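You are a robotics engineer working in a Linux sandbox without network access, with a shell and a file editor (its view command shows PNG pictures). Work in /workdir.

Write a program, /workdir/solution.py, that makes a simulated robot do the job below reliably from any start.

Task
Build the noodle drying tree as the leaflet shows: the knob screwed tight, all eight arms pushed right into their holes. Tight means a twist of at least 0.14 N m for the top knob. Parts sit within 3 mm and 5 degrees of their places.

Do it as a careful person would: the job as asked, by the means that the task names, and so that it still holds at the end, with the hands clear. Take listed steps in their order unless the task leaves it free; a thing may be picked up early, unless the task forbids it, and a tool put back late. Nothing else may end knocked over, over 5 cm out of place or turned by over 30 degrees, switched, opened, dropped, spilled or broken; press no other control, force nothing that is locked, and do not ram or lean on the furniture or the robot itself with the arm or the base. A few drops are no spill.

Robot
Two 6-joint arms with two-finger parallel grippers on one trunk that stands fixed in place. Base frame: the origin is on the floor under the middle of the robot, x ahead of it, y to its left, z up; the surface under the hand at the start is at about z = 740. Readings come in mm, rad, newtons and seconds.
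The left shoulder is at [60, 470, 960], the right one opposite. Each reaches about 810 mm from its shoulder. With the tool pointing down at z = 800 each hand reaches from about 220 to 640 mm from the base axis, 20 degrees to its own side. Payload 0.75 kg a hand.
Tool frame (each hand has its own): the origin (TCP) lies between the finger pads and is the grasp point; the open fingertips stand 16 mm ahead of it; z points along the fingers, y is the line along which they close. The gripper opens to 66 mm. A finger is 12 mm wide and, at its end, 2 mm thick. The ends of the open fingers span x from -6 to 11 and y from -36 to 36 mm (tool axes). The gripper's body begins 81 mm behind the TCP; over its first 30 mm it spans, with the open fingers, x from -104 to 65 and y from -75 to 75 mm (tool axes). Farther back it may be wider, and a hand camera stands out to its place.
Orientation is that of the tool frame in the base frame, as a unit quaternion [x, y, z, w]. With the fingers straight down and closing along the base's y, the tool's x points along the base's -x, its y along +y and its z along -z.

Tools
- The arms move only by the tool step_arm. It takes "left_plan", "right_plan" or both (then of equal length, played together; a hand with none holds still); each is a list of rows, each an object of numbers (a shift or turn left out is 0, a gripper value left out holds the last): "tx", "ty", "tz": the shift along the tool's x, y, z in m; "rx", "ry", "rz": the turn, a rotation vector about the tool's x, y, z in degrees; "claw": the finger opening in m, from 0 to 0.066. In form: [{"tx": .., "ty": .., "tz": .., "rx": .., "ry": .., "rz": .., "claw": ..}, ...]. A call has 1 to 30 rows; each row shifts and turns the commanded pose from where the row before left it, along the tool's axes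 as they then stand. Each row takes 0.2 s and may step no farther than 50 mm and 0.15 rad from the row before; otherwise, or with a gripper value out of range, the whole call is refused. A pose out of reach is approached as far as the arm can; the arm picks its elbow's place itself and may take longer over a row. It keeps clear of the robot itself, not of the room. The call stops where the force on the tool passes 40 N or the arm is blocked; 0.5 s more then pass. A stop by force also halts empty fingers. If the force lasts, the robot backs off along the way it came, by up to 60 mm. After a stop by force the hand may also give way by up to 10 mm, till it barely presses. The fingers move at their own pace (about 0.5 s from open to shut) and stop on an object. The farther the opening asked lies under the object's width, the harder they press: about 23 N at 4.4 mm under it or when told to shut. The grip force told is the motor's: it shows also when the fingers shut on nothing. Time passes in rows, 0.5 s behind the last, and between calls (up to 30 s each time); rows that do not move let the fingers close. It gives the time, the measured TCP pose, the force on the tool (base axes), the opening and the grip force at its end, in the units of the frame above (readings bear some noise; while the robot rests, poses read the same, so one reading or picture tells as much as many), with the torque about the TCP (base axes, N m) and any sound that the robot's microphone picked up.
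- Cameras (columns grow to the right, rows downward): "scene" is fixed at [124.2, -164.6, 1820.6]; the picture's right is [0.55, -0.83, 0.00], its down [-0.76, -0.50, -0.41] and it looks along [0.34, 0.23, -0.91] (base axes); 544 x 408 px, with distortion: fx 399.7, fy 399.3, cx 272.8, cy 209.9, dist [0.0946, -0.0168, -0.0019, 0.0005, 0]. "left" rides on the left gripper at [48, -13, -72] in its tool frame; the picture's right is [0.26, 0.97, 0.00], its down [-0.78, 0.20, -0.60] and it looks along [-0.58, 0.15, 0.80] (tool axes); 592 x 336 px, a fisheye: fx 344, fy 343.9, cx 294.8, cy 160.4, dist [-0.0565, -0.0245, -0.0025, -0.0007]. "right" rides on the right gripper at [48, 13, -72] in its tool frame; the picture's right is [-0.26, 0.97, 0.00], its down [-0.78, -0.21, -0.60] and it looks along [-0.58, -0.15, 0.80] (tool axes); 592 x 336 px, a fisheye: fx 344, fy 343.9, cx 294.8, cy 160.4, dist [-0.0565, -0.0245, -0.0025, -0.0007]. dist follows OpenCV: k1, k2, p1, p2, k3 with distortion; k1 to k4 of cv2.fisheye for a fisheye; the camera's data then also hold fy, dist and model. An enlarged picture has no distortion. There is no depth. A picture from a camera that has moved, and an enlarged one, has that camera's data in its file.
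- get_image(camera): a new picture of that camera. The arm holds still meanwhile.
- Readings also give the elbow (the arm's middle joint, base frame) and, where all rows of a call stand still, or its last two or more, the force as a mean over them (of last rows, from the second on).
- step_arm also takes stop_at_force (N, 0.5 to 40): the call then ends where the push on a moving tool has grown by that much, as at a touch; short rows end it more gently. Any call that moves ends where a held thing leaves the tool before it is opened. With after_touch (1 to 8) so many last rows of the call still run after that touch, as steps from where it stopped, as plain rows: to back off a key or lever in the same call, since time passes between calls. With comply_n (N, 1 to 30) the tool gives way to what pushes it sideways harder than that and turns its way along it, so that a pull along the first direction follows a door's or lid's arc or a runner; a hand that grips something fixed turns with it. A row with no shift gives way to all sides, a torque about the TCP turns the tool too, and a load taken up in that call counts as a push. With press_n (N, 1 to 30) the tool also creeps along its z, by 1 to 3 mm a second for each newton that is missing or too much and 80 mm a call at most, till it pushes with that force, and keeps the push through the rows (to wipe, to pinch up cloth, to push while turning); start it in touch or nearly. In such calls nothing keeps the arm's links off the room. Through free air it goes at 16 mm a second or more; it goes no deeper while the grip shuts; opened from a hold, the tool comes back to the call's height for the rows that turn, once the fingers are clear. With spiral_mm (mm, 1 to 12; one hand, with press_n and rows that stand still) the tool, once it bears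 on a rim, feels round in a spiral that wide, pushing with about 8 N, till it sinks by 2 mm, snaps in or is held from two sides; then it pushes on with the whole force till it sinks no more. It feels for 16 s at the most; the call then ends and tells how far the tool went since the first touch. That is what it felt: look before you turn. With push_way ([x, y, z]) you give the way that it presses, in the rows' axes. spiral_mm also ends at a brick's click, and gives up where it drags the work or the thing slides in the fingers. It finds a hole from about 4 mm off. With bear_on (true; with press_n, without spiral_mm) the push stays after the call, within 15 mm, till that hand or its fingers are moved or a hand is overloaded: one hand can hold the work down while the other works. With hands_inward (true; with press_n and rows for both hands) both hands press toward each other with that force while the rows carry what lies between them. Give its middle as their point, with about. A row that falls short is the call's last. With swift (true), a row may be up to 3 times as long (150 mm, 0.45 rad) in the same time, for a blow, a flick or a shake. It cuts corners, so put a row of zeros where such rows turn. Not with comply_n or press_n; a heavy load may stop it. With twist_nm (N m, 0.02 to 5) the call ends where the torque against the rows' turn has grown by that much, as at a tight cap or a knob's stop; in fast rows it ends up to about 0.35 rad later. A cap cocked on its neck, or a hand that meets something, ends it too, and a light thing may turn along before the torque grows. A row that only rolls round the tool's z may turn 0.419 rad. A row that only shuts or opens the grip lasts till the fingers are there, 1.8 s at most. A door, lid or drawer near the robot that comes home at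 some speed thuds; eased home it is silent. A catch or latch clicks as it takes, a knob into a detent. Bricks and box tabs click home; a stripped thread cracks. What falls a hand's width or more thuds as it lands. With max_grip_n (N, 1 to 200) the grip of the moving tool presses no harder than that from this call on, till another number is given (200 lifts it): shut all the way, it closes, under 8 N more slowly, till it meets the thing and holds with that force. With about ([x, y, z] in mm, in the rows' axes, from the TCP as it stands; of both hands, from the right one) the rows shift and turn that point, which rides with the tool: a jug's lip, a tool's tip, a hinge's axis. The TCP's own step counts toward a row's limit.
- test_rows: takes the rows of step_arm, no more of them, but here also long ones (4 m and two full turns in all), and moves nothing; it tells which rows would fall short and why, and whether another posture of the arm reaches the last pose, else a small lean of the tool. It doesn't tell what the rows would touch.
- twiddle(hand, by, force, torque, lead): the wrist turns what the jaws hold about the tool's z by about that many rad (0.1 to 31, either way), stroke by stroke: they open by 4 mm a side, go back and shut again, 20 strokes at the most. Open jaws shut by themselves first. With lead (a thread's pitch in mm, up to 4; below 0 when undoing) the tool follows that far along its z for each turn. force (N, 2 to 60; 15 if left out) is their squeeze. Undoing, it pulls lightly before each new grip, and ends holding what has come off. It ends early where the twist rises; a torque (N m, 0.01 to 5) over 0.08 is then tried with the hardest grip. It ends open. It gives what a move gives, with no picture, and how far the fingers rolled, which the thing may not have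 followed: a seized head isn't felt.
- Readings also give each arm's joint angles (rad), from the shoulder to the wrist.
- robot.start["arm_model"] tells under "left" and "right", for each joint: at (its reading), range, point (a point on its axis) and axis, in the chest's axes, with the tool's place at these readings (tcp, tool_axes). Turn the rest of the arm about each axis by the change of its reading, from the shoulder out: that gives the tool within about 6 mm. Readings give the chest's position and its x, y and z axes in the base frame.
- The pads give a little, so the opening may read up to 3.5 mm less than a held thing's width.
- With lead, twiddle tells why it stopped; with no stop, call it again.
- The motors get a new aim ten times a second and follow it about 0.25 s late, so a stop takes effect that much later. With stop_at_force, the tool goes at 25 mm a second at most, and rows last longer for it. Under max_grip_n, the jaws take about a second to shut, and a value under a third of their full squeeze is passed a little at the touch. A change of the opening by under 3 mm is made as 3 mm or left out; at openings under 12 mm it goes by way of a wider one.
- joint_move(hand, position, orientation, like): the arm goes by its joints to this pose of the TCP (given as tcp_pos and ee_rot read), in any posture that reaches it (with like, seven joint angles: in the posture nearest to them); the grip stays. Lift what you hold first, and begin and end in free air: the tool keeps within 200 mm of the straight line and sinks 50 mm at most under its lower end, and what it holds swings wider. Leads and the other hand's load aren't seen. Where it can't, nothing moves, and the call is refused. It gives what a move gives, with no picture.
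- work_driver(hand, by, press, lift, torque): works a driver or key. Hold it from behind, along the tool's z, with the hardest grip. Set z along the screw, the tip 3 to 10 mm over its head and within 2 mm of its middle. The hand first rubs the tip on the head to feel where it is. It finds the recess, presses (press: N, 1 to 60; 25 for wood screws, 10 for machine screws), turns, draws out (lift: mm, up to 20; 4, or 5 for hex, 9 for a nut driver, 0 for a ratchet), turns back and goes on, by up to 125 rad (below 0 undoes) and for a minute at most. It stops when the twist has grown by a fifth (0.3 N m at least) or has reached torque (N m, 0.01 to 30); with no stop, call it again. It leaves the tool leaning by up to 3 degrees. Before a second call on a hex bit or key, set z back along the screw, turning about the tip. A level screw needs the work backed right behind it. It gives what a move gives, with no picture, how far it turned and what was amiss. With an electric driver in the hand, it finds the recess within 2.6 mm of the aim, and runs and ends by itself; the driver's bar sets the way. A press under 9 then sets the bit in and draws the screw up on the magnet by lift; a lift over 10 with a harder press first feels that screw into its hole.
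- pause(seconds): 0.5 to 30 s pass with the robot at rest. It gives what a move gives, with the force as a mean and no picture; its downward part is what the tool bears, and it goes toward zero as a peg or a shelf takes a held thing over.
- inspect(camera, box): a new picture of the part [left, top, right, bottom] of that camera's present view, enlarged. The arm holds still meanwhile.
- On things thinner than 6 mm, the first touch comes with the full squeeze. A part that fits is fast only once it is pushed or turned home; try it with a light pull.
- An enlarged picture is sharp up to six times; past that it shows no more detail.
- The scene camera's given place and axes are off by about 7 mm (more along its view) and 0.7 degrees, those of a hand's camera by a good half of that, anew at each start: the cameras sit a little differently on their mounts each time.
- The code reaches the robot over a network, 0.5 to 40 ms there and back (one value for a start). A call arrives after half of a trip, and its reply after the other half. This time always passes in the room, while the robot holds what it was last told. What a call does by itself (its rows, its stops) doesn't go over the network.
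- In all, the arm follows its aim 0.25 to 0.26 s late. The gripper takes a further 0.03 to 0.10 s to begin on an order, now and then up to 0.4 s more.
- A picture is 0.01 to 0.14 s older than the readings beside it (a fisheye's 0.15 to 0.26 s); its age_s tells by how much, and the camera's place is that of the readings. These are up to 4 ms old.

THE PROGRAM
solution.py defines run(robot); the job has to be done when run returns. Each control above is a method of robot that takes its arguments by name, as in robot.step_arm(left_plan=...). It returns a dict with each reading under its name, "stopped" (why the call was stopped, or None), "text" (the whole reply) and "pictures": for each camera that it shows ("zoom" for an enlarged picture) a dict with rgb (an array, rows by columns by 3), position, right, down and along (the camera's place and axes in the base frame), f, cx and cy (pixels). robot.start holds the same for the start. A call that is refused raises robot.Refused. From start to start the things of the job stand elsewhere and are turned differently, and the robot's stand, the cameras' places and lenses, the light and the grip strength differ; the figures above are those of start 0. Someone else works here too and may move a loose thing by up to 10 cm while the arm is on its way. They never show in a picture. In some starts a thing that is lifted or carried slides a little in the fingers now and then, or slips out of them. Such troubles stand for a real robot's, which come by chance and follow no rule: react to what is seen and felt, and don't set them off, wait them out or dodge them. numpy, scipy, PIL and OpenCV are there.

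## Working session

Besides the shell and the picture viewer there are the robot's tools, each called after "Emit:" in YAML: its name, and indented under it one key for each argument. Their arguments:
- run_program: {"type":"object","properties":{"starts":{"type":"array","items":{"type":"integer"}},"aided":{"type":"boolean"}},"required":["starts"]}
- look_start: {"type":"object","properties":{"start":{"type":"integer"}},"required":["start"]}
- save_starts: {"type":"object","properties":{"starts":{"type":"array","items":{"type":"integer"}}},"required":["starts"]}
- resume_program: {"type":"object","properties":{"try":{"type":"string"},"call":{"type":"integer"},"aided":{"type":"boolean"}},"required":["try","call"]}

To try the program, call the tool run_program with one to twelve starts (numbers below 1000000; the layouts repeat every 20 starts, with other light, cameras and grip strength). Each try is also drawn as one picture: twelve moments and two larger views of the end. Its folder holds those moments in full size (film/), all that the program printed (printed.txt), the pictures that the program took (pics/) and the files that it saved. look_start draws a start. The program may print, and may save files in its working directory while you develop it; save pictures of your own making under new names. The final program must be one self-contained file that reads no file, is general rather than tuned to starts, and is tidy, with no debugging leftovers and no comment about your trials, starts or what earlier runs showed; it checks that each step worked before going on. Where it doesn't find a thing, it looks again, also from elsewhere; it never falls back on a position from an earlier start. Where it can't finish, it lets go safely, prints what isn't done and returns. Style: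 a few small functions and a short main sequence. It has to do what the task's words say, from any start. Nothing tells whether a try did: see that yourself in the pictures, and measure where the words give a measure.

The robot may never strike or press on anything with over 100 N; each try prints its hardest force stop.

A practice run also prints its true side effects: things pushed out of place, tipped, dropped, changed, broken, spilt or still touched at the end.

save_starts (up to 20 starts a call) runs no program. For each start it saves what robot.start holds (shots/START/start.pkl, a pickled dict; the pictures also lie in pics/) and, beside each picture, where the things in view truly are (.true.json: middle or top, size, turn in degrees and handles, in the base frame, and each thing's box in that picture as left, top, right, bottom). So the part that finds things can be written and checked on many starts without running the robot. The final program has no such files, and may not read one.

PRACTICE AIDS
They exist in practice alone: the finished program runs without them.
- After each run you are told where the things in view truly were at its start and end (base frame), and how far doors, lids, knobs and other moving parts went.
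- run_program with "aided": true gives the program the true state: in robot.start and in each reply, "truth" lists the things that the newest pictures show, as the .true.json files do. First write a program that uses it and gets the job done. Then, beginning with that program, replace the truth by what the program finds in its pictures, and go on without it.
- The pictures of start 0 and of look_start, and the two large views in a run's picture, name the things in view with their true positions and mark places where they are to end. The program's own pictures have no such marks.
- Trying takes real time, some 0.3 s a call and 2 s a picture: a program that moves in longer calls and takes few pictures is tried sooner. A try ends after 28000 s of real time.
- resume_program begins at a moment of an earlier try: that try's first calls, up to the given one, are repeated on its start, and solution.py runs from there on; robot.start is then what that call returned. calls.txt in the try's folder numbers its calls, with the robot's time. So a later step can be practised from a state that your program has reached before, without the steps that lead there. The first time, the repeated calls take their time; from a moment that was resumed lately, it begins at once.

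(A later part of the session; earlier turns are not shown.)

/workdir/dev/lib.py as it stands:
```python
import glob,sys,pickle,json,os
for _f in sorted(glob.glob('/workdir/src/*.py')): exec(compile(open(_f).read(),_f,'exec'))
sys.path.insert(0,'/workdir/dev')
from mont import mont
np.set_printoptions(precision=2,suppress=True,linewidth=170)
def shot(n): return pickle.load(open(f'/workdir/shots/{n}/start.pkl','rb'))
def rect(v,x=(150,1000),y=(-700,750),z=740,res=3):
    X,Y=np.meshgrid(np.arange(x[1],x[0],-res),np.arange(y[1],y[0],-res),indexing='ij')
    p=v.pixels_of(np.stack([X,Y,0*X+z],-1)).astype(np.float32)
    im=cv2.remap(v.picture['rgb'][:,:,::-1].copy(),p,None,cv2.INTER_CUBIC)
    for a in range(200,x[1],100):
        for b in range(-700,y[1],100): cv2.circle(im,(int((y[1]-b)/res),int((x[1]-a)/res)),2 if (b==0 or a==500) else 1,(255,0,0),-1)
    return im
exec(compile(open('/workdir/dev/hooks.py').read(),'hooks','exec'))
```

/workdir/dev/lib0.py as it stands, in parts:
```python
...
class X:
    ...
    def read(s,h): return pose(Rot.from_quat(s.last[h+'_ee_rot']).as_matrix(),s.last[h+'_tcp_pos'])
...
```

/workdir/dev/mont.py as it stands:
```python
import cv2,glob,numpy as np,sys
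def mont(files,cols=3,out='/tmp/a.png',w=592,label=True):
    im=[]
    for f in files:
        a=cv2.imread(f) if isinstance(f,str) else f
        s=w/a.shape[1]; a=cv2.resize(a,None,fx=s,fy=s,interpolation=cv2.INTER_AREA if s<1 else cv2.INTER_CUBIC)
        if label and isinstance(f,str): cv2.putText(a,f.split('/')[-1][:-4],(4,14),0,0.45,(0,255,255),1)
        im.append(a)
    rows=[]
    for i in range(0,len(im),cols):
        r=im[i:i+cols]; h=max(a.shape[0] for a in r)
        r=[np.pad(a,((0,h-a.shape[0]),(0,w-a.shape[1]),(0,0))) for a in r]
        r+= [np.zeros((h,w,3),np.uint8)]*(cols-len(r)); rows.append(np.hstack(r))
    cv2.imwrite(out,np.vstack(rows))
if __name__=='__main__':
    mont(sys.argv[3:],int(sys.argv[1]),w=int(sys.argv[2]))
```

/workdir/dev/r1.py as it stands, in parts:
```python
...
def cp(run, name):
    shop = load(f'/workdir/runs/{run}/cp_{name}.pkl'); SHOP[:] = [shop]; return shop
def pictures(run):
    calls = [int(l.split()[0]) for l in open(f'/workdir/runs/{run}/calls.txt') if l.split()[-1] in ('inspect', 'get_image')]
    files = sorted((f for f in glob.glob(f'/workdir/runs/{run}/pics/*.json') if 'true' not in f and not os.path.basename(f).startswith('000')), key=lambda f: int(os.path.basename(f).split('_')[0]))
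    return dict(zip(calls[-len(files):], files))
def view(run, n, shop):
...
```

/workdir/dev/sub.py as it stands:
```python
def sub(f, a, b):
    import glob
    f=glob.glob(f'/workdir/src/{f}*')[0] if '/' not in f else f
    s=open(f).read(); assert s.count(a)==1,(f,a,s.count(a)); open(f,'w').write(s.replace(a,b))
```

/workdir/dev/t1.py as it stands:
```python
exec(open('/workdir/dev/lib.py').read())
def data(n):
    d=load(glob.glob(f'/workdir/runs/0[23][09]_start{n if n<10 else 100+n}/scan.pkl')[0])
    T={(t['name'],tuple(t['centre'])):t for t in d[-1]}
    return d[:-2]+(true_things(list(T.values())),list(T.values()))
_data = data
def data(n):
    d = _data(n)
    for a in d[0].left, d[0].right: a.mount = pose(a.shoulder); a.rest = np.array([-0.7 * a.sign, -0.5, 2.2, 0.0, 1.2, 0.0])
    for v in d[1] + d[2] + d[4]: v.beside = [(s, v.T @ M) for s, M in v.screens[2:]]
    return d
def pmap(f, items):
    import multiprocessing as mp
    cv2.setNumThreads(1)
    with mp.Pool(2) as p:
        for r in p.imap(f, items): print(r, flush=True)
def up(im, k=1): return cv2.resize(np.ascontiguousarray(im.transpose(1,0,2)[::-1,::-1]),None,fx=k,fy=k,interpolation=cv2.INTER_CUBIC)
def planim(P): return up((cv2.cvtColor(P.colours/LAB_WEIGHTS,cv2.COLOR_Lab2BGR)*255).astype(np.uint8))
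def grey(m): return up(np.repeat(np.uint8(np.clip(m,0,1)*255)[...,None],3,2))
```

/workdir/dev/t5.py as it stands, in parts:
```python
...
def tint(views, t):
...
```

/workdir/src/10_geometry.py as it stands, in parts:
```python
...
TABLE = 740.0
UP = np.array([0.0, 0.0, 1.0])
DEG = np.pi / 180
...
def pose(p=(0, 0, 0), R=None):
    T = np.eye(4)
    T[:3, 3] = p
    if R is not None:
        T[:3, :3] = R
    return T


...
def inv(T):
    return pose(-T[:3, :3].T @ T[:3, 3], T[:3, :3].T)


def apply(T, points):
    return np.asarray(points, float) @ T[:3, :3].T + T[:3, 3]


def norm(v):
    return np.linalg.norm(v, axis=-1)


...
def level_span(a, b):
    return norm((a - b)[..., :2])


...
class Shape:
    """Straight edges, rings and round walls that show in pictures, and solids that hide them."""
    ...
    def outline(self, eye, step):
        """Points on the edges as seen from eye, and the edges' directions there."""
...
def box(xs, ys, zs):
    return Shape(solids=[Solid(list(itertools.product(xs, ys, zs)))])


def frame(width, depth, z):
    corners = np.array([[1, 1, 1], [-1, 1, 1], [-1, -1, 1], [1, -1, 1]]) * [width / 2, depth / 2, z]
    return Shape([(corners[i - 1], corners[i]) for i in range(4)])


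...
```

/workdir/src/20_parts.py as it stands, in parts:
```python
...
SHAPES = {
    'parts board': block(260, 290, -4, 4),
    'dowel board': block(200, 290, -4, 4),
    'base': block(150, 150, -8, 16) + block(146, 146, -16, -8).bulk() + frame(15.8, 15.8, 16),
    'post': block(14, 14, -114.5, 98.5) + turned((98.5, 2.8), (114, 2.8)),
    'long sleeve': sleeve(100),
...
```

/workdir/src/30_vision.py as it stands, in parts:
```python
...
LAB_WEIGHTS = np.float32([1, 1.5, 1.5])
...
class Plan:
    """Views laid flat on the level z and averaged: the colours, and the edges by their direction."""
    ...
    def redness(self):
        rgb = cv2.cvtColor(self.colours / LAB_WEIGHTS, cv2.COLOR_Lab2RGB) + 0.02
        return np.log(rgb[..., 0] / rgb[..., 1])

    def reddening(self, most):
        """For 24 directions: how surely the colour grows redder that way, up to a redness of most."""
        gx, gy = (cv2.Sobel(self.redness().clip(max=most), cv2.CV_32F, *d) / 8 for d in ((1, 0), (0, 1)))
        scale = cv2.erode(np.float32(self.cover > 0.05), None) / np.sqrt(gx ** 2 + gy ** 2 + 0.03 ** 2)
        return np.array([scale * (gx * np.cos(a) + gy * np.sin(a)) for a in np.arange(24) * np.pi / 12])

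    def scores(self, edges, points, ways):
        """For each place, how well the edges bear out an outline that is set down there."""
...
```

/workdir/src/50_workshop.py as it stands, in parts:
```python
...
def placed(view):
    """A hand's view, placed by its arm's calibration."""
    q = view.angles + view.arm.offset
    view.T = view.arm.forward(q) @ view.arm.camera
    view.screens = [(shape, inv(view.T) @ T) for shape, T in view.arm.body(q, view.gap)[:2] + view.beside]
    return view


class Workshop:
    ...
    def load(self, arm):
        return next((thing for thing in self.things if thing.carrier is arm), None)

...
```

```bash
cd /workdir && cat > dev/t7.py <<'EOF'
import os; os.environ['OPENBLAS_NUM_THREADS']='1'
exec(open('/workdir/dev/r1.py').read())
def slab(views, kind, low, high, yaws, mode, grain=6):
    width, depth, height = np.ptp(SHAPES[kind].solids[0].corners, axis=0)
    plan = Plan(views, low, high, TABLE + height, grain)
    edges = plan.reddening(1.0) if kind == 'base' else -plan.reddening(0.08)
    S=[]
    for R in map(yawed, yaws):
        sides=[]
        for line in frame(width, depth, 0).lines:
            points, ways = Shape([line]).outline(UP, 6)
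            sides.append(plan.scores(edges, points @ R.T, ways @ R.T))
        S.append(np.array(sides))
    S=np.array(S); out=[]
    for f in (lambda s:s.mean(1), lambda s:np.prod(s.clip(0)+0.1,1)**.25, lambda s:np.prod(s.clip(0)+0.02,1)**.25):
        s=f(S); k,i,j=np.unravel_index(s.argmax(),s.shape); p=plan.points[i,j]; best=s.max(); s[:,norm(plan.points-p)<18]=0
        out.append((p,best,s.max()))
    return out
def one(n):
    if n<20: shop,views=load(f'/tmp/sur{n}.pkl')[:2]; views=[placed(v) for v in views]
    else:
        run='042_start4' if n==20 else '042_start7'; shop=cp(run,1); views=[view(run,k,shop) for k in sorted(pictures(run))[:16]]
    left,right=views[:8],views[8:]; out=f'{n:2d}'
    slant, square = np.arange(-30, 31, 3) * DEG, np.arange(0, 90, 3) * DEG
    for kind, vs, y0, y1, yaws in (('parts board', left, -50, 650, slant), ('dowel board', right, -600, 100, slant), ('base', left + right, -300, 300, square)):
        out+=' |'+''.join(f' {level_span(p,shop[kind].at):3.0f} {a:.2f}/{b:.2f}' for p,a,b in slab(vs,kind,(200,y0),(800,y1),yaws,0))
    return out
exec('def pmap'+open('/workdir/dev/t1.py').read().split('def pmap')[1].split('def up')[0])
if __name__=='__main__': pmap(one,range(22))
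EOF
python3 dev/t7.py
```

```text
 0 |   2 0.42/0.36   2 0.45/0.37   2 0.36/0.24 |   3 0.68/0.49   3 0.78/0.46   3 0.69/0.28 |   4 0.73/0.54   4 0.82/0.55   4 0.74/0.46
 1 |   5 0.48/0.45   4 0.52/0.42   4 0.43/0.26 |   4 0.76/0.56   4 0.83/0.50   4 0.75/0.31 |   4 0.69/0.61   4 0.79/0.68   4 0.71/0.60
 2 |   2 0.78/0.49   2 0.87/0.45   2 0.79/0.36 |   1 0.83/0.57   1 0.93/0.50   1 0.85/0.31 |   2 0.74/0.52   2 0.84/0.60   2 0.76/0.52
 3 |   3 0.30/0.29   3 0.33/0.30   3 0.21/0.17 |   1 0.80/0.56   1 0.90/0.49   1 0.81/0.31 |   5 0.74/0.58   5 0.84/0.63   5 0.76/0.54
 4 |   3 0.57/0.39   3 0.66/0.40   3 0.58/0.27 |   9 0.25/0.21   9 0.24/0.22  19 0.12/0.11 |   4 0.70/0.60   4 0.80/0.64   4 0.72/0.55
 5 |   3 0.80/0.52   3 0.89/0.49   3 0.81/0.40 |   2 0.38/0.33   2 0.38/0.35   8 0.26/0.21 |   3 0.65/0.52   3 0.75/0.58   3 0.67/0.49
 6 |   4 0.38/0.35   4 0.44/0.35   4 0.35/0.21 |   4 0.54/0.47   4 0.63/0.44   4 0.55/0.27 |   4 0.71/0.58   4 0.81/0.54   4 0.73/0.45
 7 |   2 0.76/0.49   2 0.85/0.51   2 0.77/0.43 |   3 0.88/0.57   3 0.98/0.50   3 0.90/0.32 |   8 0.63/0.50   8 0.72/0.53   8 0.64/0.44
 8 |   5 0.44/0.33   4 0.52/0.37   4 0.44/0.28 |   3 0.89/0.59   3 0.99/0.53   3 0.91/0.44 |   3 0.71/0.49   3 0.81/0.53   3 0.73/0.44
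 9 |   1 0.68/0.44   1 0.77/0.41   1 0.69/0.25 |   3 0.81/0.57   3 0.91/0.50   3 0.83/0.31 |   7 0.72/0.55   7 0.82/0.60   7 0.73/0.52
10 |   3 0.57/0.44   3 0.66/0.42   3 0.57/0.29 |   3 0.80/0.58   3 0.89/0.51   3 0.81/0.32 |   5 0.71/0.64   5 0.81/0.70   5 0.73/0.62
11 |   3 0.69/0.47   3 0.79/0.51   3 0.71/0.42 |   1 0.83/0.56   1 0.93/0.49   1 0.85/0.31 |   2 0.75/0.61   2 0.85/0.71   2 0.77/0.62
12 |   2 0.47/0.40   2 0.52/0.42   2 0.44/0.31 |   1 0.77/0.55   1 0.87/0.49   1 0.79/0.31 |   7 0.70/0.64   6 0.80/0.71   6 0.72/0.63
13 |   5 0.50/0.34   2 0.57/0.35   2 0.48/0.25 |   2 0.74/0.52   2 0.83/0.47   2 0.75/0.29 |   6 0.71/0.58   6 0.80/0.64   6 0.72/0.55
14 |   2 0.54/0.40   2 0.63/0.41   2 0.55/0.33 |   1 0.84/0.59   1 0.94/0.51   1 0.86/0.32 |   3 0.69/0.57   3 0.78/0.56   3 0.70/0.46
15 |   4 0.79/0.53   4 0.89/0.48   4 0.81/0.32 |   2 0.79/0.58   2 0.89/0.51   2 0.81/0.32 |   5 0.73/0.62   5 0.83/0.69   5 0.75/0.61
16 |   5 0.74/0.49   5 0.83/0.49   5 0.75/0.41 |   3 0.83/0.58   3 0.92/0.51   3 0.84/0.32 |   3 0.70/0.57   3 0.80/0.59   3 0.72/0.50
17 |   6 0.29/0.26   6 0.37/0.34   6 0.28/0.26 |   1 0.64/0.51   1 0.72/0.46   1 0.64/0.28 |   7 0.64/0.58   4 0.73/0.58   4 0.65/0.49
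18 |   4 0.60/0.43   4 0.69/0.41   4 0.61/0.28 |   3 0.79/0.50   3 0.88/0.46   3 0.80/0.31 |   5 0.54/0.46   5 0.63/0.48   5 0.55/0.39
19 |   4 0.71/0.46   4 0.79/0.42   4 0.70/0.30 |   0 0.75/0.52   0 0.84/0.47   0 0.76/0.29 |   2 0.70/0.51   2 0.80/0.57   2 0.72/0.48
20 |   2 0.54/0.40   2 0.63/0.40   2 0.55/0.25 |  32 0.23/0.22  37 0.24/0.23  26 0.15/0.12 |   4 0.65/0.61   4 0.74/0.63   4 0.66/0.53
21 |   2 0.67/0.41   2 0.76/0.47   2 0.68/0.38 |   3 0.76/0.49   4 0.84/0.46   4 0.75/0.36 |   4 0.59/0.46   4 0.68/0.52   4 0.60/0.43
```

```bash
cd /workdir && cat > /tmp/q4.py <<'EOF'
exec(open('/workdir/dev/t7.py').read().split("if __name__")[0])
def one(n):
    if n<20: shop,views=load(f'/tmp/sur{n}.pkl')[:2]; views=[placed(v) for v in views]
    else:
        run='042_start4' if n==20 else '042_start7'; shop=cp(run,1); views=[view(run,k,shop) for k in sorted(pictures(run))[:16]]
    left,right=views[:8],views[8:]; out=f'{n:2d}'; ims=[]
    for kind, vs, y0, y1 in (('parts board', left, -50, 650), ('dowel board', right, -600, 100)):
        plan=Plan(vs,(200,y0),(800,y1),748,6); r=plan.redness(); P=apply(inv(shop[kind].T),plan.points); w=np.ptp(SHAPES[kind].solids[0].corners,axis=0)/2
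        d=np.maximum(abs(P[...,0])-w[0],abs(P[...,1])-w[1])
        out+=f' | med {np.median(r[plan.cover>.05]):.2f} in {np.percentile(r[(d<-6)&(d>-16)],[10,50,90])} out {np.percentile(r[(d>6)&(d<20)],[10,50,90])}'
        ims+=[up((cv2.cvtColor(plan.colours/LAB_WEIGHTS,cv2.COLOR_Lab2BGR)*255).astype(np.uint8),2), up(np.repeat(np.uint8(np.clip((r+.2)/.6,0,1)*255)[...,None],3,2),2)]
    cv2.imwrite(f'/tmp/p{n:02d}.png',np.hstack(ims))
    return out
pmap(one,range(22))
EOF
python3 /tmp/q4.py; python3 dev/mont.py 2 930 /tmp/p{00,01,03,04,05,06,17,20}.png
```

```text
multiprocessing.pool.RemoteTraceback: 
"""
Traceback (most recent call last):
  File "/tmp/q4.py", line 11, in one
    ims+=[up((cv2.cvtColor(plan.colours/LAB_WEIGHTS,cv2.COLOR_Lab2BGR)*255).astype(np.uint8),2), up(np.repeat(np.uint8(np.clip((r+.2)/.6,0,1)*255)[...,None],3,2),2)]
          ^^
NameError: name 'up' is not defined. Did you mean: 'np'?
"""

The above exception was the direct cause of the following exception:

Traceback (most recent call last):
  File "/tmp/q4.py", line 14, in <module>
    pmap(one,range(22))
    ~~~~^^^^^^^^^^^^^^^
  File "<string>", line 5, in pmap
NameError: name 'up' is not defined
[ WARN:0@0.008] global loadsave.cpp:275 findDecoder imread_('/tmp/p00.png'): can't open/read file: check file path/integrity
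Traceback (most recent call last):
  File "/workdir/dev/mont.py", line 16, in <module>
    mont(sys.argv[3:],int(sys.argv[1]),w=int(sys.argv[2]))
    ~~~~^^^^^^^^^^^^^^^^^^^^^^^^^^^^^^^^^^^^^^^^^^^^^^^^^^
  File "/workdir/dev/mont.py", line 6, in mont
    s=w/a.shape[1]; a=cv2.resize(a,None,fx=s,fy=s,interpolation=cv2.INTER_AREA if s<1 else cv2.INTER_CUBIC)
        ^^^^^^^
AttributeError: 'NoneType' object has no attribute 'shape'
```

View /tmp/a.png

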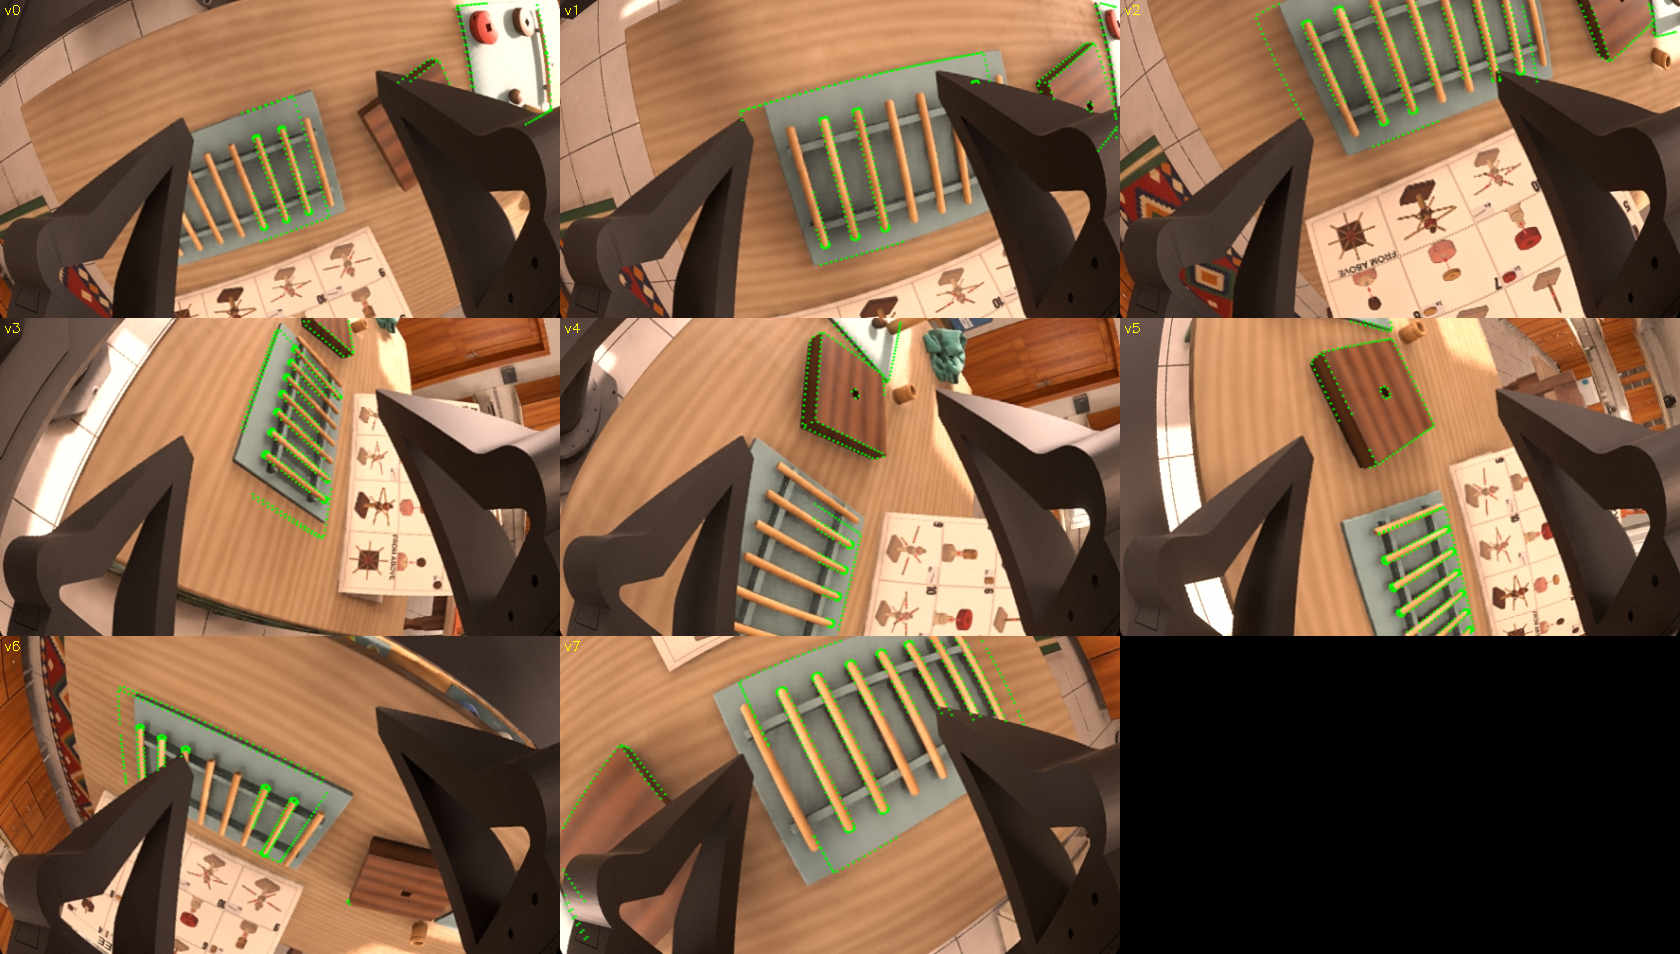

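```bash
cd /workdir && python3 - <<'EOF'
s=open('dev/t1.py').read()
open('dev/r1.py','a').write('def pmap'+s.split('def pmap')[1])
EOF
sed -i "/^exec('def pmap/d" dev/t7.py; python3 /tmp/q4.py && python3 dev/mont.py 2 930 /tmp/p{00,01,03,04,05,06,17,20}.png
```

```text
 0 | med 0.23 in [-0.09 -0.04  0.23] out [0.17 0.22 0.32] | med 0.17 in [-0.1  -0.02  0.06] out [0.17 0.21 0.23]
 1 | med 0.22 in [-0.08 -0.03  0.14] out [0.2  0.23 0.28] | med 0.18 in [-0.13 -0.06  0.05] out [0.16 0.19 0.21]
 2 | med 0.18 in [-0.13 -0.09  0.04] out [0.15 0.18 0.21] | med 0.19 in [-0.13 -0.09  0.03] out [0.17 0.19 0.21]
 3 | med 0.26 in [-0.05  0.07  0.46] out [0.19 0.25 0.32] | med 0.20 in [-0.11 -0.07  0.03] out [0.17 0.21 0.25]
 4 | med 0.21 in [-0.08 -0.01  0.14] out [0.03 0.14 0.27] | med 0.33 in [0.01 0.07 0.39] out [0.17 0.34 0.38]
 5 | med 0.12 in [-0.18 -0.12  0.06] out [0.09 0.15 0.19] | med 0.25 in [-0.06  0.02  0.19] out [0.24 0.28 0.31]
 6 | med 0.21 in [-0.07  0.04  0.33] out [0.15 0.22 0.29] | med 0.24 in [-0.07  0.    0.09] out [0.22 0.25 0.27]
 7 | med 0.10 in [-0.16 -0.1   0.19] out [0.06 0.12 0.17] | med 0.11 in [-0.16 -0.11 -0.04] out [0.11 0.15 0.19]
 8 | med 0.22 in [-0.05 -0.    0.32] out [0.2  0.23 0.28] | med 0.12 in [-0.17 -0.11 -0.05] out [0.1  0.12 0.14]
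 9 | med 0.22 in [-0.1  -0.07  0.14] out [0.17 0.22 0.26] | med 0.20 in [-0.11 -0.08  0.01] out [0.19 0.22 0.25]
10 | med 0.20 in [-0.11 -0.05  0.18] out [0.16 0.19 0.26] | med 0.19 in [-0.12 -0.07  0.04] out [0.17 0.2  0.22]
11 | med 0.12 in [-0.14 -0.07  0.13] out [0.02 0.07 0.21] | med 0.20 in [-0.11 -0.08  0.03] out [0.18 0.21 0.22]
12 | med 0.13 in [-0.1  -0.01  0.13] out [0.   0.07 0.23] | med 0.20 in [-0.1  -0.06  0.06] out [0.19 0.22 0.24]
13 | med 0.20 in [-0.08 -0.01  0.25] out [0.17 0.21 0.35] | med 0.23 in [-0.08 -0.04  0.06] out [0.21 0.23 0.24]
14 | med 0.09 in [-0.13 -0.02  0.17] out [0.   0.17 0.31] | med 0.17 in [-0.15 -0.06  0.03] out [0.15 0.18 0.21]
15 | med 0.18 in [-0.14 -0.11  0.04] out [0.12 0.17 0.21] | med 0.21 in [-0.1  -0.08  0.04] out [0.19 0.22 0.24]
16 | med 0.12 in [-0.2  -0.09  0.2 ] out [0.1  0.13 0.17] | med 0.17 in [-0.15 -0.07  0.03] out [0.14 0.18 0.21]
17 | med 0.10 in [-0.09 -0.    0.2 ] out [0.   0.01 0.27] | med 0.21 in [-0.1   0.    0.07] out [0.19 0.23 0.26]
18 | med 0.15 in [-0.1  -0.04  0.12] out [0.08 0.21 0.3 ] | med 0.13 in [-0.09 -0.06 -0.  ] out [0.07 0.23 0.28]
19 | med 0.20 in [-0.11 -0.05  0.11] out [0.18 0.2  0.24] | med 0.23 in [-0.09 -0.05  0.04] out [0.2  0.23 0.24]
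20 | med 0.19 in [-0.07 -0.01  0.19] out [0.04 0.13 0.27] | med 0.33 in [0.   0.06 0.38] out [0.09 0.33 0.37]
21 | med 0.10 in [-0.17 -0.1   0.22] out [0.05 0.12 0.17] | med 0.12 in [-0.16 -0.11  0.02] out [0.04 0.14 0.2 ]
```

View /tmp/a.png

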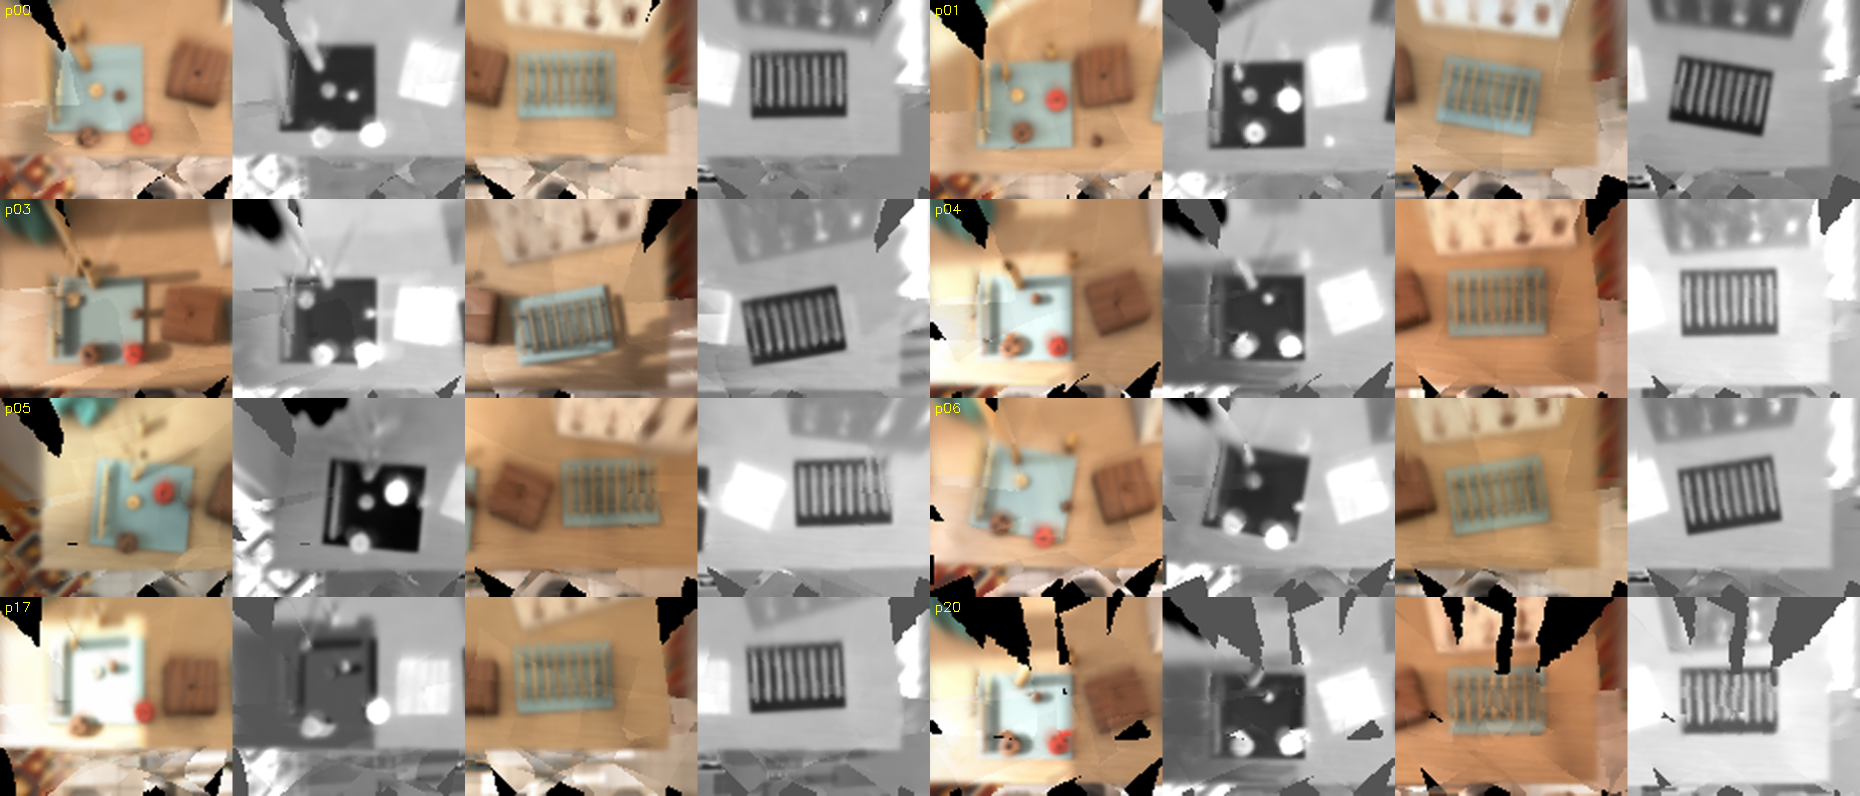

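```bash
cd /workdir && cat > dev/t7.py <<'EOF'
import os; os.environ['OPENBLAS_NUM_THREADS']='1'
exec(open('/workdir/dev/r1.py').read())
def grad(plan, r, soft):
    gx, gy = (cv2.Sobel(np.float32(r), cv2.CV_32F, *d) / 8 for d in ((1, 0), (0, 1)))
    scale = cv2.erode(np.float32(plan.cover > 0.05), None) / np.sqrt(gx ** 2 + gy ** 2 + soft ** 2)
    return np.array([scale * (gx * np.cos(a) + gy * np.sin(a)) for a in np.arange(24) * np.pi / 12])
def slab(views, kind, low, high, yaws, grain=6):
    width, depth, height = np.ptp(SHAPES[kind].solids[0].corners, axis=0)
    plan = Plan(views, low, high, TABLE + height, grain); out=[]
    rgb = cv2.cvtColor(plan.colours / LAB_WEIGHTS, cv2.COLOR_Lab2RGB) + 0.02
    rg, rb = np.log(rgb[...,0]/rgb[...,1]), np.log(rgb[...,0]/rgb[...,2]); med=lambda r: np.median(r[plan.cover>.05])
    for r,soft in ((rg.clip(max=med(rg)),.03),(rb.clip(max=med(rb)),.05),(rb,.05),(rb.clip(max=med(rb)),.03)):
        edges=-grad(plan,r,soft)
        S=np.array([[plan.scores(edges, p @ R.T, w @ R.T) for p,w in (Shape([line]).outline(UP, 6) for line in frame(width, depth, 0).lines)] for R in map(yawed,yaws)])
        s=np.prod(S.clip(0)+0.05,1)**.25; k,i,j=np.unravel_index(s.argmax(),s.shape); p=plan.points[i,j]; best=s.max(); s[:,norm(plan.points-p)<20]=0
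        out.append((p,best,s.max()))
    return out
def one(n):
    if n<20: shop,views=load(f'/tmp/sur{n}.pkl')[:2]; views=[placed(v) for v in views]
    else:
        run='042_start4' if n==20 else '042_start7'; shop=cp(run,1); views=[view(run,k,shop) for k in sorted(pictures(run))[:16]]
    if os.environ.get('RAW'):
        for a in shop.left,shop.right: a.offset=np.zeros(6); a.camera=a.told_camera; a.mount=pose(a.shoulder)
        views=[placed(v) for v in views]
    left,right=views[:8],views[8:]; out=f'{n:2d}'
    slant, square = np.arange(-30, 31, 3) * DEG, np.arange(0, 90, 3) * DEG
    for kind, vs, y0, y1, yaws in (('parts board', left, -50, 650, slant), ('dowel board', right, -600, 100, slant)):
        out+=' |'+''.join(f' {level_span(p,shop[kind].at):3.0f} {a:.2f}/{b:.2f}' for p,a,b in slab(vs,kind,(200,y0),(800,y1),yaws))
    return out
if __name__=='__main__': pmap(one,range(22))
EOF
python3 dev/t7.py; RAW=1 python3 dev/t7.py
```

```text
 0 |  11 0.65/0.48  11 0.63/0.51  11 0.76/0.52  11 0.70/0.55 |   3 0.95/0.42   3 0.95/0.42   3 0.97/0.67   3 1.00/0.43
 1 |   4 0.84/0.42   4 0.84/0.43   3 0.87/0.59   4 0.89/0.44 |   4 0.95/0.42   4 0.95/0.42   4 0.97/0.53   4 0.99/0.44
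 2 |   4 0.91/0.39   4 0.92/0.39   4 0.93/0.44   4 0.95/0.45 |   1 0.97/0.42   1 0.98/0.42   1 0.98/0.64   1 1.01/0.43
 3 |   4 0.65/0.36   4 0.61/0.36   4 0.56/0.39   4 0.65/0.38 |   1 0.97/0.42   1 0.98/0.42   1 0.98/0.54   1 1.01/0.47
 4 |   3 0.72/0.42   3 0.83/0.40   3 0.84/0.51   3 0.90/0.46 |  25 0.96/0.43  25 0.96/0.43  25 0.96/0.62  25 1.00/0.44
 5 |   3 0.87/0.42   3 0.88/0.43   3 0.91/0.50   3 0.92/0.49 |   5 0.85/0.40   5 0.82/0.40   5 0.91/0.57   5 0.86/0.42
 6 |   5 0.63/0.36   5 0.61/0.36  10 0.67/0.42   5 0.67/0.40 |   2 0.97/0.42   2 0.98/0.42   2 0.98/0.58   2 1.01/0.43
 7 |   2 0.81/0.46   2 0.83/0.47   2 0.84/0.49   2 0.87/0.51 |   3 0.96/0.41   3 0.97/0.41   3 0.98/0.51   3 1.01/0.43
 8 |   4 0.77/0.37   4 0.78/0.39   4 0.76/0.41   4 0.82/0.43 |   3 0.96/0.43   3 0.96/0.42   3 0.96/0.75   4 1.00/0.43
 9 |   1 0.90/0.42   1 0.91/0.42   1 0.93/0.44   1 0.94/0.47 |   3 0.98/0.43   3 0.98/0.43   3 0.99/0.66   3 1.01/0.47
10 |   3 0.82/0.47   3 0.82/0.44   3 0.89/0.42   8 0.87/0.48 |   3 0.98/0.43   3 0.98/0.43   3 0.99/0.63   3 1.01/0.44
11 |   3 0.76/0.59   3 0.79/0.59   5 0.76/0.68   3 0.84/0.66 |   1 0.99/0.43   1 1.00/0.43   1 1.00/0.65   1 1.02/0.46
12 |   2 0.52/0.41   2 0.68/0.40   2 0.71/0.46   2 0.77/0.45 |   1 0.98/0.42   1 0.98/0.43   1 0.98/0.51   1 1.01/0.44
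13 |   2 0.75/0.45   2 0.77/0.45   6 0.83/0.58   2 0.81/0.49 |   2 0.98/0.42   2 0.99/0.42   2 0.99/0.64   2 1.01/0.43
14 |   2 0.60/0.34   2 0.66/0.33   2 0.69/0.37   2 0.74/0.35 |   1 0.97/0.42   1 0.97/0.43   1 0.98/0.59   1 1.01/0.44
15 |   4 0.93/0.40   4 0.93/0.43   2 0.94/0.58   4 0.97/0.50 |   2 0.99/0.43   2 0.99/0.43   2 0.99/0.55   2 1.02/0.44
16 |   5 0.80/0.44   5 0.80/0.44   3 0.76/0.51   5 0.84/0.48 |   3 0.96/0.42   3 0.96/0.43   3 0.97/0.58   3 1.00/0.44
17 |   6 0.32/0.30   2 0.59/0.36   2 0.64/0.53   2 0.70/0.42 |   1 0.96/0.42   1 0.97/0.43   1 0.97/0.65   1 1.01/0.44
18 |   3 0.76/0.36   3 0.78/0.36   3 0.79/0.56   3 0.82/0.38 |   3 0.93/0.41   3 0.95/0.40   3 0.98/0.65   3 0.99/0.44
19 |   4 0.90/0.42   4 0.91/0.43   2 0.90/0.46   4 0.94/0.46 |   0 0.99/0.42   0 1.00/0.43   0 1.00/0.57   0 1.02/0.44
20 |   2 0.67/0.35   2 0.75/0.36   2 0.77/0.41   4 0.83/0.39 |  26 0.87/0.40  26 0.87/0.40  26 0.87/0.60  26 0.91/0.44
21 |   2 0.73/0.41   2 0.74/0.40   2 0.73/0.42   2 0.78/0.44 |   3 0.83/0.37   3 0.82/0.36   4 0.85/0.47   4 0.87/0.38
 0 |  30 0.66/0.56  36 0.66/0.62  36 0.72/0.62  36 0.74/0.67 |   3 0.62/0.40   3 0.53/0.33   3 0.78/0.60   3 0.64/0.38
 1 |  22 0.68/0.41  22 0.70/0.41  49 0.67/0.63  22 0.75/0.47 |  27 0.44/0.39  34 0.40/0.37  21 0.63/0.55  39 0.47/0.42
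 2 |   4 0.79/0.54   4 0.80/0.58   4 0.83/0.58   4 0.88/0.67 |  14 0.91/0.43  14 0.92/0.40  14 0.93/0.55  14 0.97/0.47
 3 |  28 0.45/0.41  34 0.45/0.40  64 0.46/0.45  34 0.53/0.47 |  26 0.85/0.53  26 0.84/0.51  26 0.86/0.68  26 0.92/0.59
 4 |  12 0.67/0.44  12 0.77/0.42  12 0.77/0.54  12 0.84/0.49 |  14 0.88/0.71  14 0.88/0.68  14 0.92/0.82  14 0.96/0.78
 5 |   9 0.84/0.46   9 0.85/0.47  11 0.87/0.55   9 0.90/0.54 |  22 0.63/0.36  22 0.64/0.36  26 0.79/0.48  22 0.73/0.41
 6 |  45 0.47/0.41  39 0.51/0.43  39 0.56/0.47  39 0.59/0.50 |  15 0.68/0.54  15 0.61/0.48  15 0.82/0.69  15 0.71/0.57
 7 |  10 0.76/0.43  10 0.79/0.45  10 0.80/0.56  10 0.84/0.51 |  23 0.58/0.43  23 0.57/0.44  23 0.76/0.70  23 0.65/0.51
 8 |  22 0.50/0.37  26 0.52/0.42  22 0.58/0.51  22 0.61/0.48 |  19 0.62/0.60  43 0.62/0.62  36 0.73/0.65  19 0.71/0.71
 9 |   7 0.64/0.62   7 0.68/0.65   7 0.69/0.67   7 0.77/0.72 |  15 0.55/0.51  15 0.57/0.53  15 0.59/0.55  15 0.66/0.61
10 |  26 0.59/0.52  26 0.60/0.54  26 0.62/0.62  26 0.68/0.63 |   8 0.96/0.42  14 0.96/0.42   8 0.97/0.60  14 1.00/0.43
11 |  11 0.60/0.53  11 0.65/0.57  28 0.65/0.59  11 0.74/0.67 |  16 0.90/0.47  16 0.91/0.46  16 0.92/0.60  16 0.97/0.52
12 |   9 0.28/0.26   5 0.42/0.30  14 0.66/0.45   5 0.52/0.36 |  19 0.75/0.73  19 0.74/0.74  20 0.87/0.80  13 0.83/0.83
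13 |  11 0.59/0.43  11 0.62/0.45  11 0.69/0.56  11 0.68/0.50 |  39 0.62/0.39  39 0.57/0.39  39 0.79/0.61  39 0.64/0.42
14 |   2 0.52/0.34   2 0.54/0.30   5 0.67/0.38   5 0.63/0.33 |   8 0.87/0.40   8 0.87/0.41   8 0.90/0.60   8 0.93/0.43
15 |  13 0.83/0.56  13 0.83/0.55  13 0.85/0.75  13 0.90/0.63 |  21 0.77/0.65  15 0.79/0.66  15 0.80/0.78  15 0.86/0.74
16 |  14 0.65/0.44  14 0.68/0.47  20 0.71/0.58  14 0.74/0.56 |   9 0.94/0.41   9 0.95/0.41   9 0.96/0.59   9 1.00/0.43
17 |  31 0.39/0.33  25 0.46/0.35  25 0.48/0.43  25 0.55/0.45 |   9 0.82/0.58   9 0.83/0.58   9 0.84/0.57   9 0.91/0.67
18 |  13 0.51/0.39  13 0.53/0.41  13 0.57/0.45  13 0.61/0.44 |   9 0.80/0.48   8 0.84/0.44   9 0.92/0.69   8 0.92/0.52
19 |  40 0.64/0.54  40 0.66/0.57  40 0.70/0.57  40 0.74/0.64 |  13 0.78/0.70  17 0.79/0.72  25 0.84/0.82  17 0.88/0.82
20 |  12 0.51/0.32  12 0.59/0.34  12 0.63/0.44  12 0.67/0.41 |  49 0.64/0.55  49 0.65/0.55  49 0.71/0.60  50 0.70/0.59
21 |  10 0.68/0.39  10 0.70/0.41  10 0.70/0.45  10 0.74/0.46 |  27 0.53/0.39  23 0.53/0.29  23 0.58/0.44  23 0.58/0.33
```

```bash
cd /workdir && python3 - <<'EOF'
import sys; sys.path.insert(0,'dev')
from sub import sub
sub('30','''    def redness(self):
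        rgb = cv2.cvtColor(self.colours / LAB_WEIGHTS, cv2.COLOR_Lab2RGB) + 0.02
        return np.log(rgb[..., 0] / rgb[..., 1])

    def reddening(self, most):
        """For 24 directions: how surely the colour grows redder that way, up to a redness of most."""
        gx, gy = (cv2.Sobel(self.redness().clip(max=most), cv2.CV_32F, *d) / 8 for d in ((1, 0), (0, 1)))
''','''    def tint(self, more, less):
        """How much more there is of one colour channel than of another."""
        rgb = cv2.cvtColor(self.colours / LAB_WEIGHTS, cv2.COLOR_Lab2RGB) + 0.02
        return np.log(rgb[..., more] / rgb[..., less]).clip(max=1)

    def rises(self, values):
        """For 24 directions: how surely the values rise that way."""
        gx, gy = (cv2.Sobel(values, cv2.CV_32F, *d) / 8 for d in ((1, 0), (0, 1)))
''')
sub('30','''LAB_WEIGHTS = np.float32([1, 1.5, 1.5])
''','''RED, GREEN, BLUE = range(3)
LAB_WEIGHTS = np.float32([1, 1.5, 1.5])
''')
sub('55','''    edges = plan.reddening(1.0) if kind == 'base' else -plan.reddening(0.08)
    (points, ways), options = frame(width, depth, 0).outline(UP, 6), []
    for R in map(yawed, yaws):
        scores = plan.scores(edges, points @ R.T, ways @ R.T)
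''','''    tint = plan.tint(RED, GREEN) if kind == 'base' else plan.tint(BLUE, RED)
    edges, options = plan.rises(tint.clip(np.median(tint[plan.cover > 0.05]))), []
    sides = [Shape([line]).outline(UP, 6) for line in frame(width, depth, 0).lines]
    for R in map(yawed, yaws):
        scores = np.prod([plan.scores(edges, points @ R.T, ways @ R.T).clip(0) + 0.05 for points, ways in sides], 0)
''')
sub('55','found by its being bluer or redder than the table."""','found by its being bluer or redder than the table on all four sides."""')
sub('55','cv2.blur(plan.redness(), (5, 5))','cv2.blur(plan.tint(RED, GREEN), (5, 5))')
sub('57','plan.reddening(1.0)[0]','plan.rises(plan.tint(RED, GREEN))[0]')
sub('20',"box((-47, -39), (-135, 135), (4, 17)) + box((39, 47), (-135, 135), (4, 17))","box((-49, -41), (-133, 133), (4, 19)) + box((41, 49), (-133, 133), (4, 19))")
EOF
cat > /tmp/q5.py <<'EOF'
import os; os.environ['OPENBLAS_NUM_THREADS']='1'
exec(open('/workdir/dev/r1.py').read())
def slab(views, kind, low, high, yaws, grain=6):
    width, depth, height = np.ptp(SHAPES[kind].solids[0].corners, axis=0)
    plan = Plan(views, low, high, TABLE + height, grain); out=[]
    rg=plan.tint(0,1); med=np.median(rg[plan.cover>.05])
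    for r in (rg, rg.clip(med), rg.clip(med+.05), rg.clip(med+.05, med+.3)):
        edges=plan.rises(r)
        S=np.array([[plan.scores(edges, p @ R.T, w @ R.T) for p,w in (Shape([line]).outline(UP, 6) for line in frame(width, depth, 0).lines)] for R in map(yawed,yaws)])
        s=np.prod(S.clip(0)+0.05,1)**.25; k,i,j=np.unravel_index(s.argmax(),s.shape); p=plan.points[i,j]; best=s.max(); s[:,norm(plan.points-p)<30]=0
        out.append((p,best,s.max()))
    return out
def one(n):
    if n<20: shop,views=load(f'/tmp/sur{n}.pkl')[:2]; views=[placed(v) for v in views]
    else:
        run='042_start4' if n==20 else '042_start7'; shop=cp(run,1); views=[view(run,k,shop) for k in sorted(pictures(run))[:16]]
    out=f'{n:2d}'
    for raw in 0,1:
        if raw:
            for a in shop.left,shop.right: a.offset=np.zeros(6); a.camera=a.told_camera; a.mount=pose(a.shoulder)
            views=[placed(v) for v in views]
        out+=' |'+''.join(f' {level_span(p,shop["base"].at):3.0f} {a:.2f}/{b:.2f}' for p,a,b in slab(views,'base',(200,-300),(800,300),np.arange(0, 90, 3) * DEG))
    return out
pmap(one,range(22))
EOF
python3 /tmp/q5.py
```

```text
 0 |   4 0.77/0.45   4 0.77/0.42   4 0.77/0.42   4 0.77/0.42 |  26 0.58/0.51  26 0.58/0.51  20 0.55/0.47  20 0.55/0.47
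 1 |   4 0.74/0.63   4 0.74/0.38   4 0.74/0.37   4 0.74/0.37 |  22 0.53/0.43  22 0.53/0.40  22 0.53/0.37  22 0.53/0.37
 2 |   2 0.79/0.43   2 0.79/0.42   2 0.79/0.35   2 0.79/0.35 |  13 0.69/0.50  13 0.69/0.47  13 0.67/0.37  13 0.67/0.37
 3 |   5 0.79/0.57   5 0.79/0.37   5 0.79/0.32   5 0.79/0.32 |   5 0.66/0.53   5 0.66/0.49   5 0.65/0.46   5 0.65/0.46
 4 |   4 0.75/0.58   4 0.75/0.39   4 0.74/0.33   4 0.74/0.33 |  12 0.58/0.44  12 0.58/0.39  12 0.58/0.35  12 0.58/0.35
 5 |   3 0.70/0.43   3 0.70/0.43   3 0.70/0.41   3 0.70/0.41 |  11 0.59/0.46  11 0.59/0.46  11 0.59/0.44  11 0.59/0.44
 6 |   4 0.76/0.49   4 0.76/0.35   4 0.76/0.33   4 0.76/0.33 |  29 0.48/0.40  29 0.48/0.40  29 0.48/0.39  29 0.48/0.39
 7 |   8 0.67/0.43   8 0.67/0.42   8 0.67/0.39   8 0.67/0.39 |  14 0.63/0.44  14 0.63/0.44  14 0.63/0.43  14 0.63/0.43
 8 |   3 0.76/0.46   3 0.76/0.40   3 0.75/0.33   3 0.75/0.33 |  15 0.56/0.46   9 0.51/0.40  15 0.44/0.34  15 0.44/0.34
 9 |   7 0.76/0.55   7 0.76/0.37   7 0.76/0.35   7 0.76/0.35 |  10 0.63/0.48  10 0.63/0.47  10 0.61/0.42  10 0.61/0.42
10 |   5 0.76/0.65   5 0.76/0.42   5 0.74/0.30   5 0.74/0.30 |  17 0.60/0.56  17 0.60/0.41  17 0.57/0.34  17 0.57/0.34
11 |   2 0.80/0.66   2 0.80/0.38   2 0.80/0.29   2 0.80/0.29 |  13 0.69/0.51  13 0.69/0.45  13 0.68/0.42  13 0.68/0.42
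12 |   6 0.75/0.66   6 0.75/0.43   6 0.75/0.43   6 0.75/0.43 |  14 0.65/0.50  14 0.65/0.50  14 0.65/0.50  14 0.65/0.50
13 |   6 0.75/0.59   6 0.75/0.45   6 0.75/0.35   6 0.75/0.35 |  25 0.46/0.39  25 0.46/0.39  25 0.46/0.38  25 0.46/0.38
14 |   3 0.73/0.50   3 0.73/0.40   3 0.73/0.37   3 0.73/0.37 |   5 0.72/0.51   5 0.72/0.50   5 0.72/0.48   5 0.72/0.48
15 |   5 0.78/0.64   5 0.78/0.39   5 0.76/0.34   5 0.76/0.34 |   4 0.61/0.43   4 0.61/0.39   4 0.59/0.32   4 0.59/0.32
16 |   3 0.75/0.54   3 0.75/0.41   3 0.75/0.39   3 0.75/0.39 |  20 0.63/0.44  20 0.63/0.41  20 0.63/0.37  20 0.63/0.37
17 |   4 0.68/0.52   4 0.68/0.46   4 0.68/0.43   4 0.68/0.43 |  21 0.48/0.44  21 0.48/0.44  14 0.47/0.43  14 0.47/0.43
18 |   5 0.58/0.42   5 0.58/0.42   5 0.58/0.42   5 0.58/0.42 |  21 0.60/0.40  21 0.60/0.39  21 0.59/0.34  21 0.59/0.34
19 |   2 0.75/0.45   2 0.75/0.38   2 0.73/0.31   2 0.73/0.31 |   9 0.56/0.47   5 0.55/0.41   5 0.49/0.27   5 0.49/0.27
20 |   4 0.69/0.57   4 0.69/0.42   4 0.68/0.36   4 0.68/0.36 |  10 0.58/0.56  10 0.58/0.50  10 0.57/0.47  10 0.57/0.47
21 |   4 0.63/0.41   4 0.63/0.40   4 0.63/0.38   4 0.63/0.38 |  20 0.61/0.46  20 0.61/0.42  20 0.60/0.42  20 0.60/0.42
```

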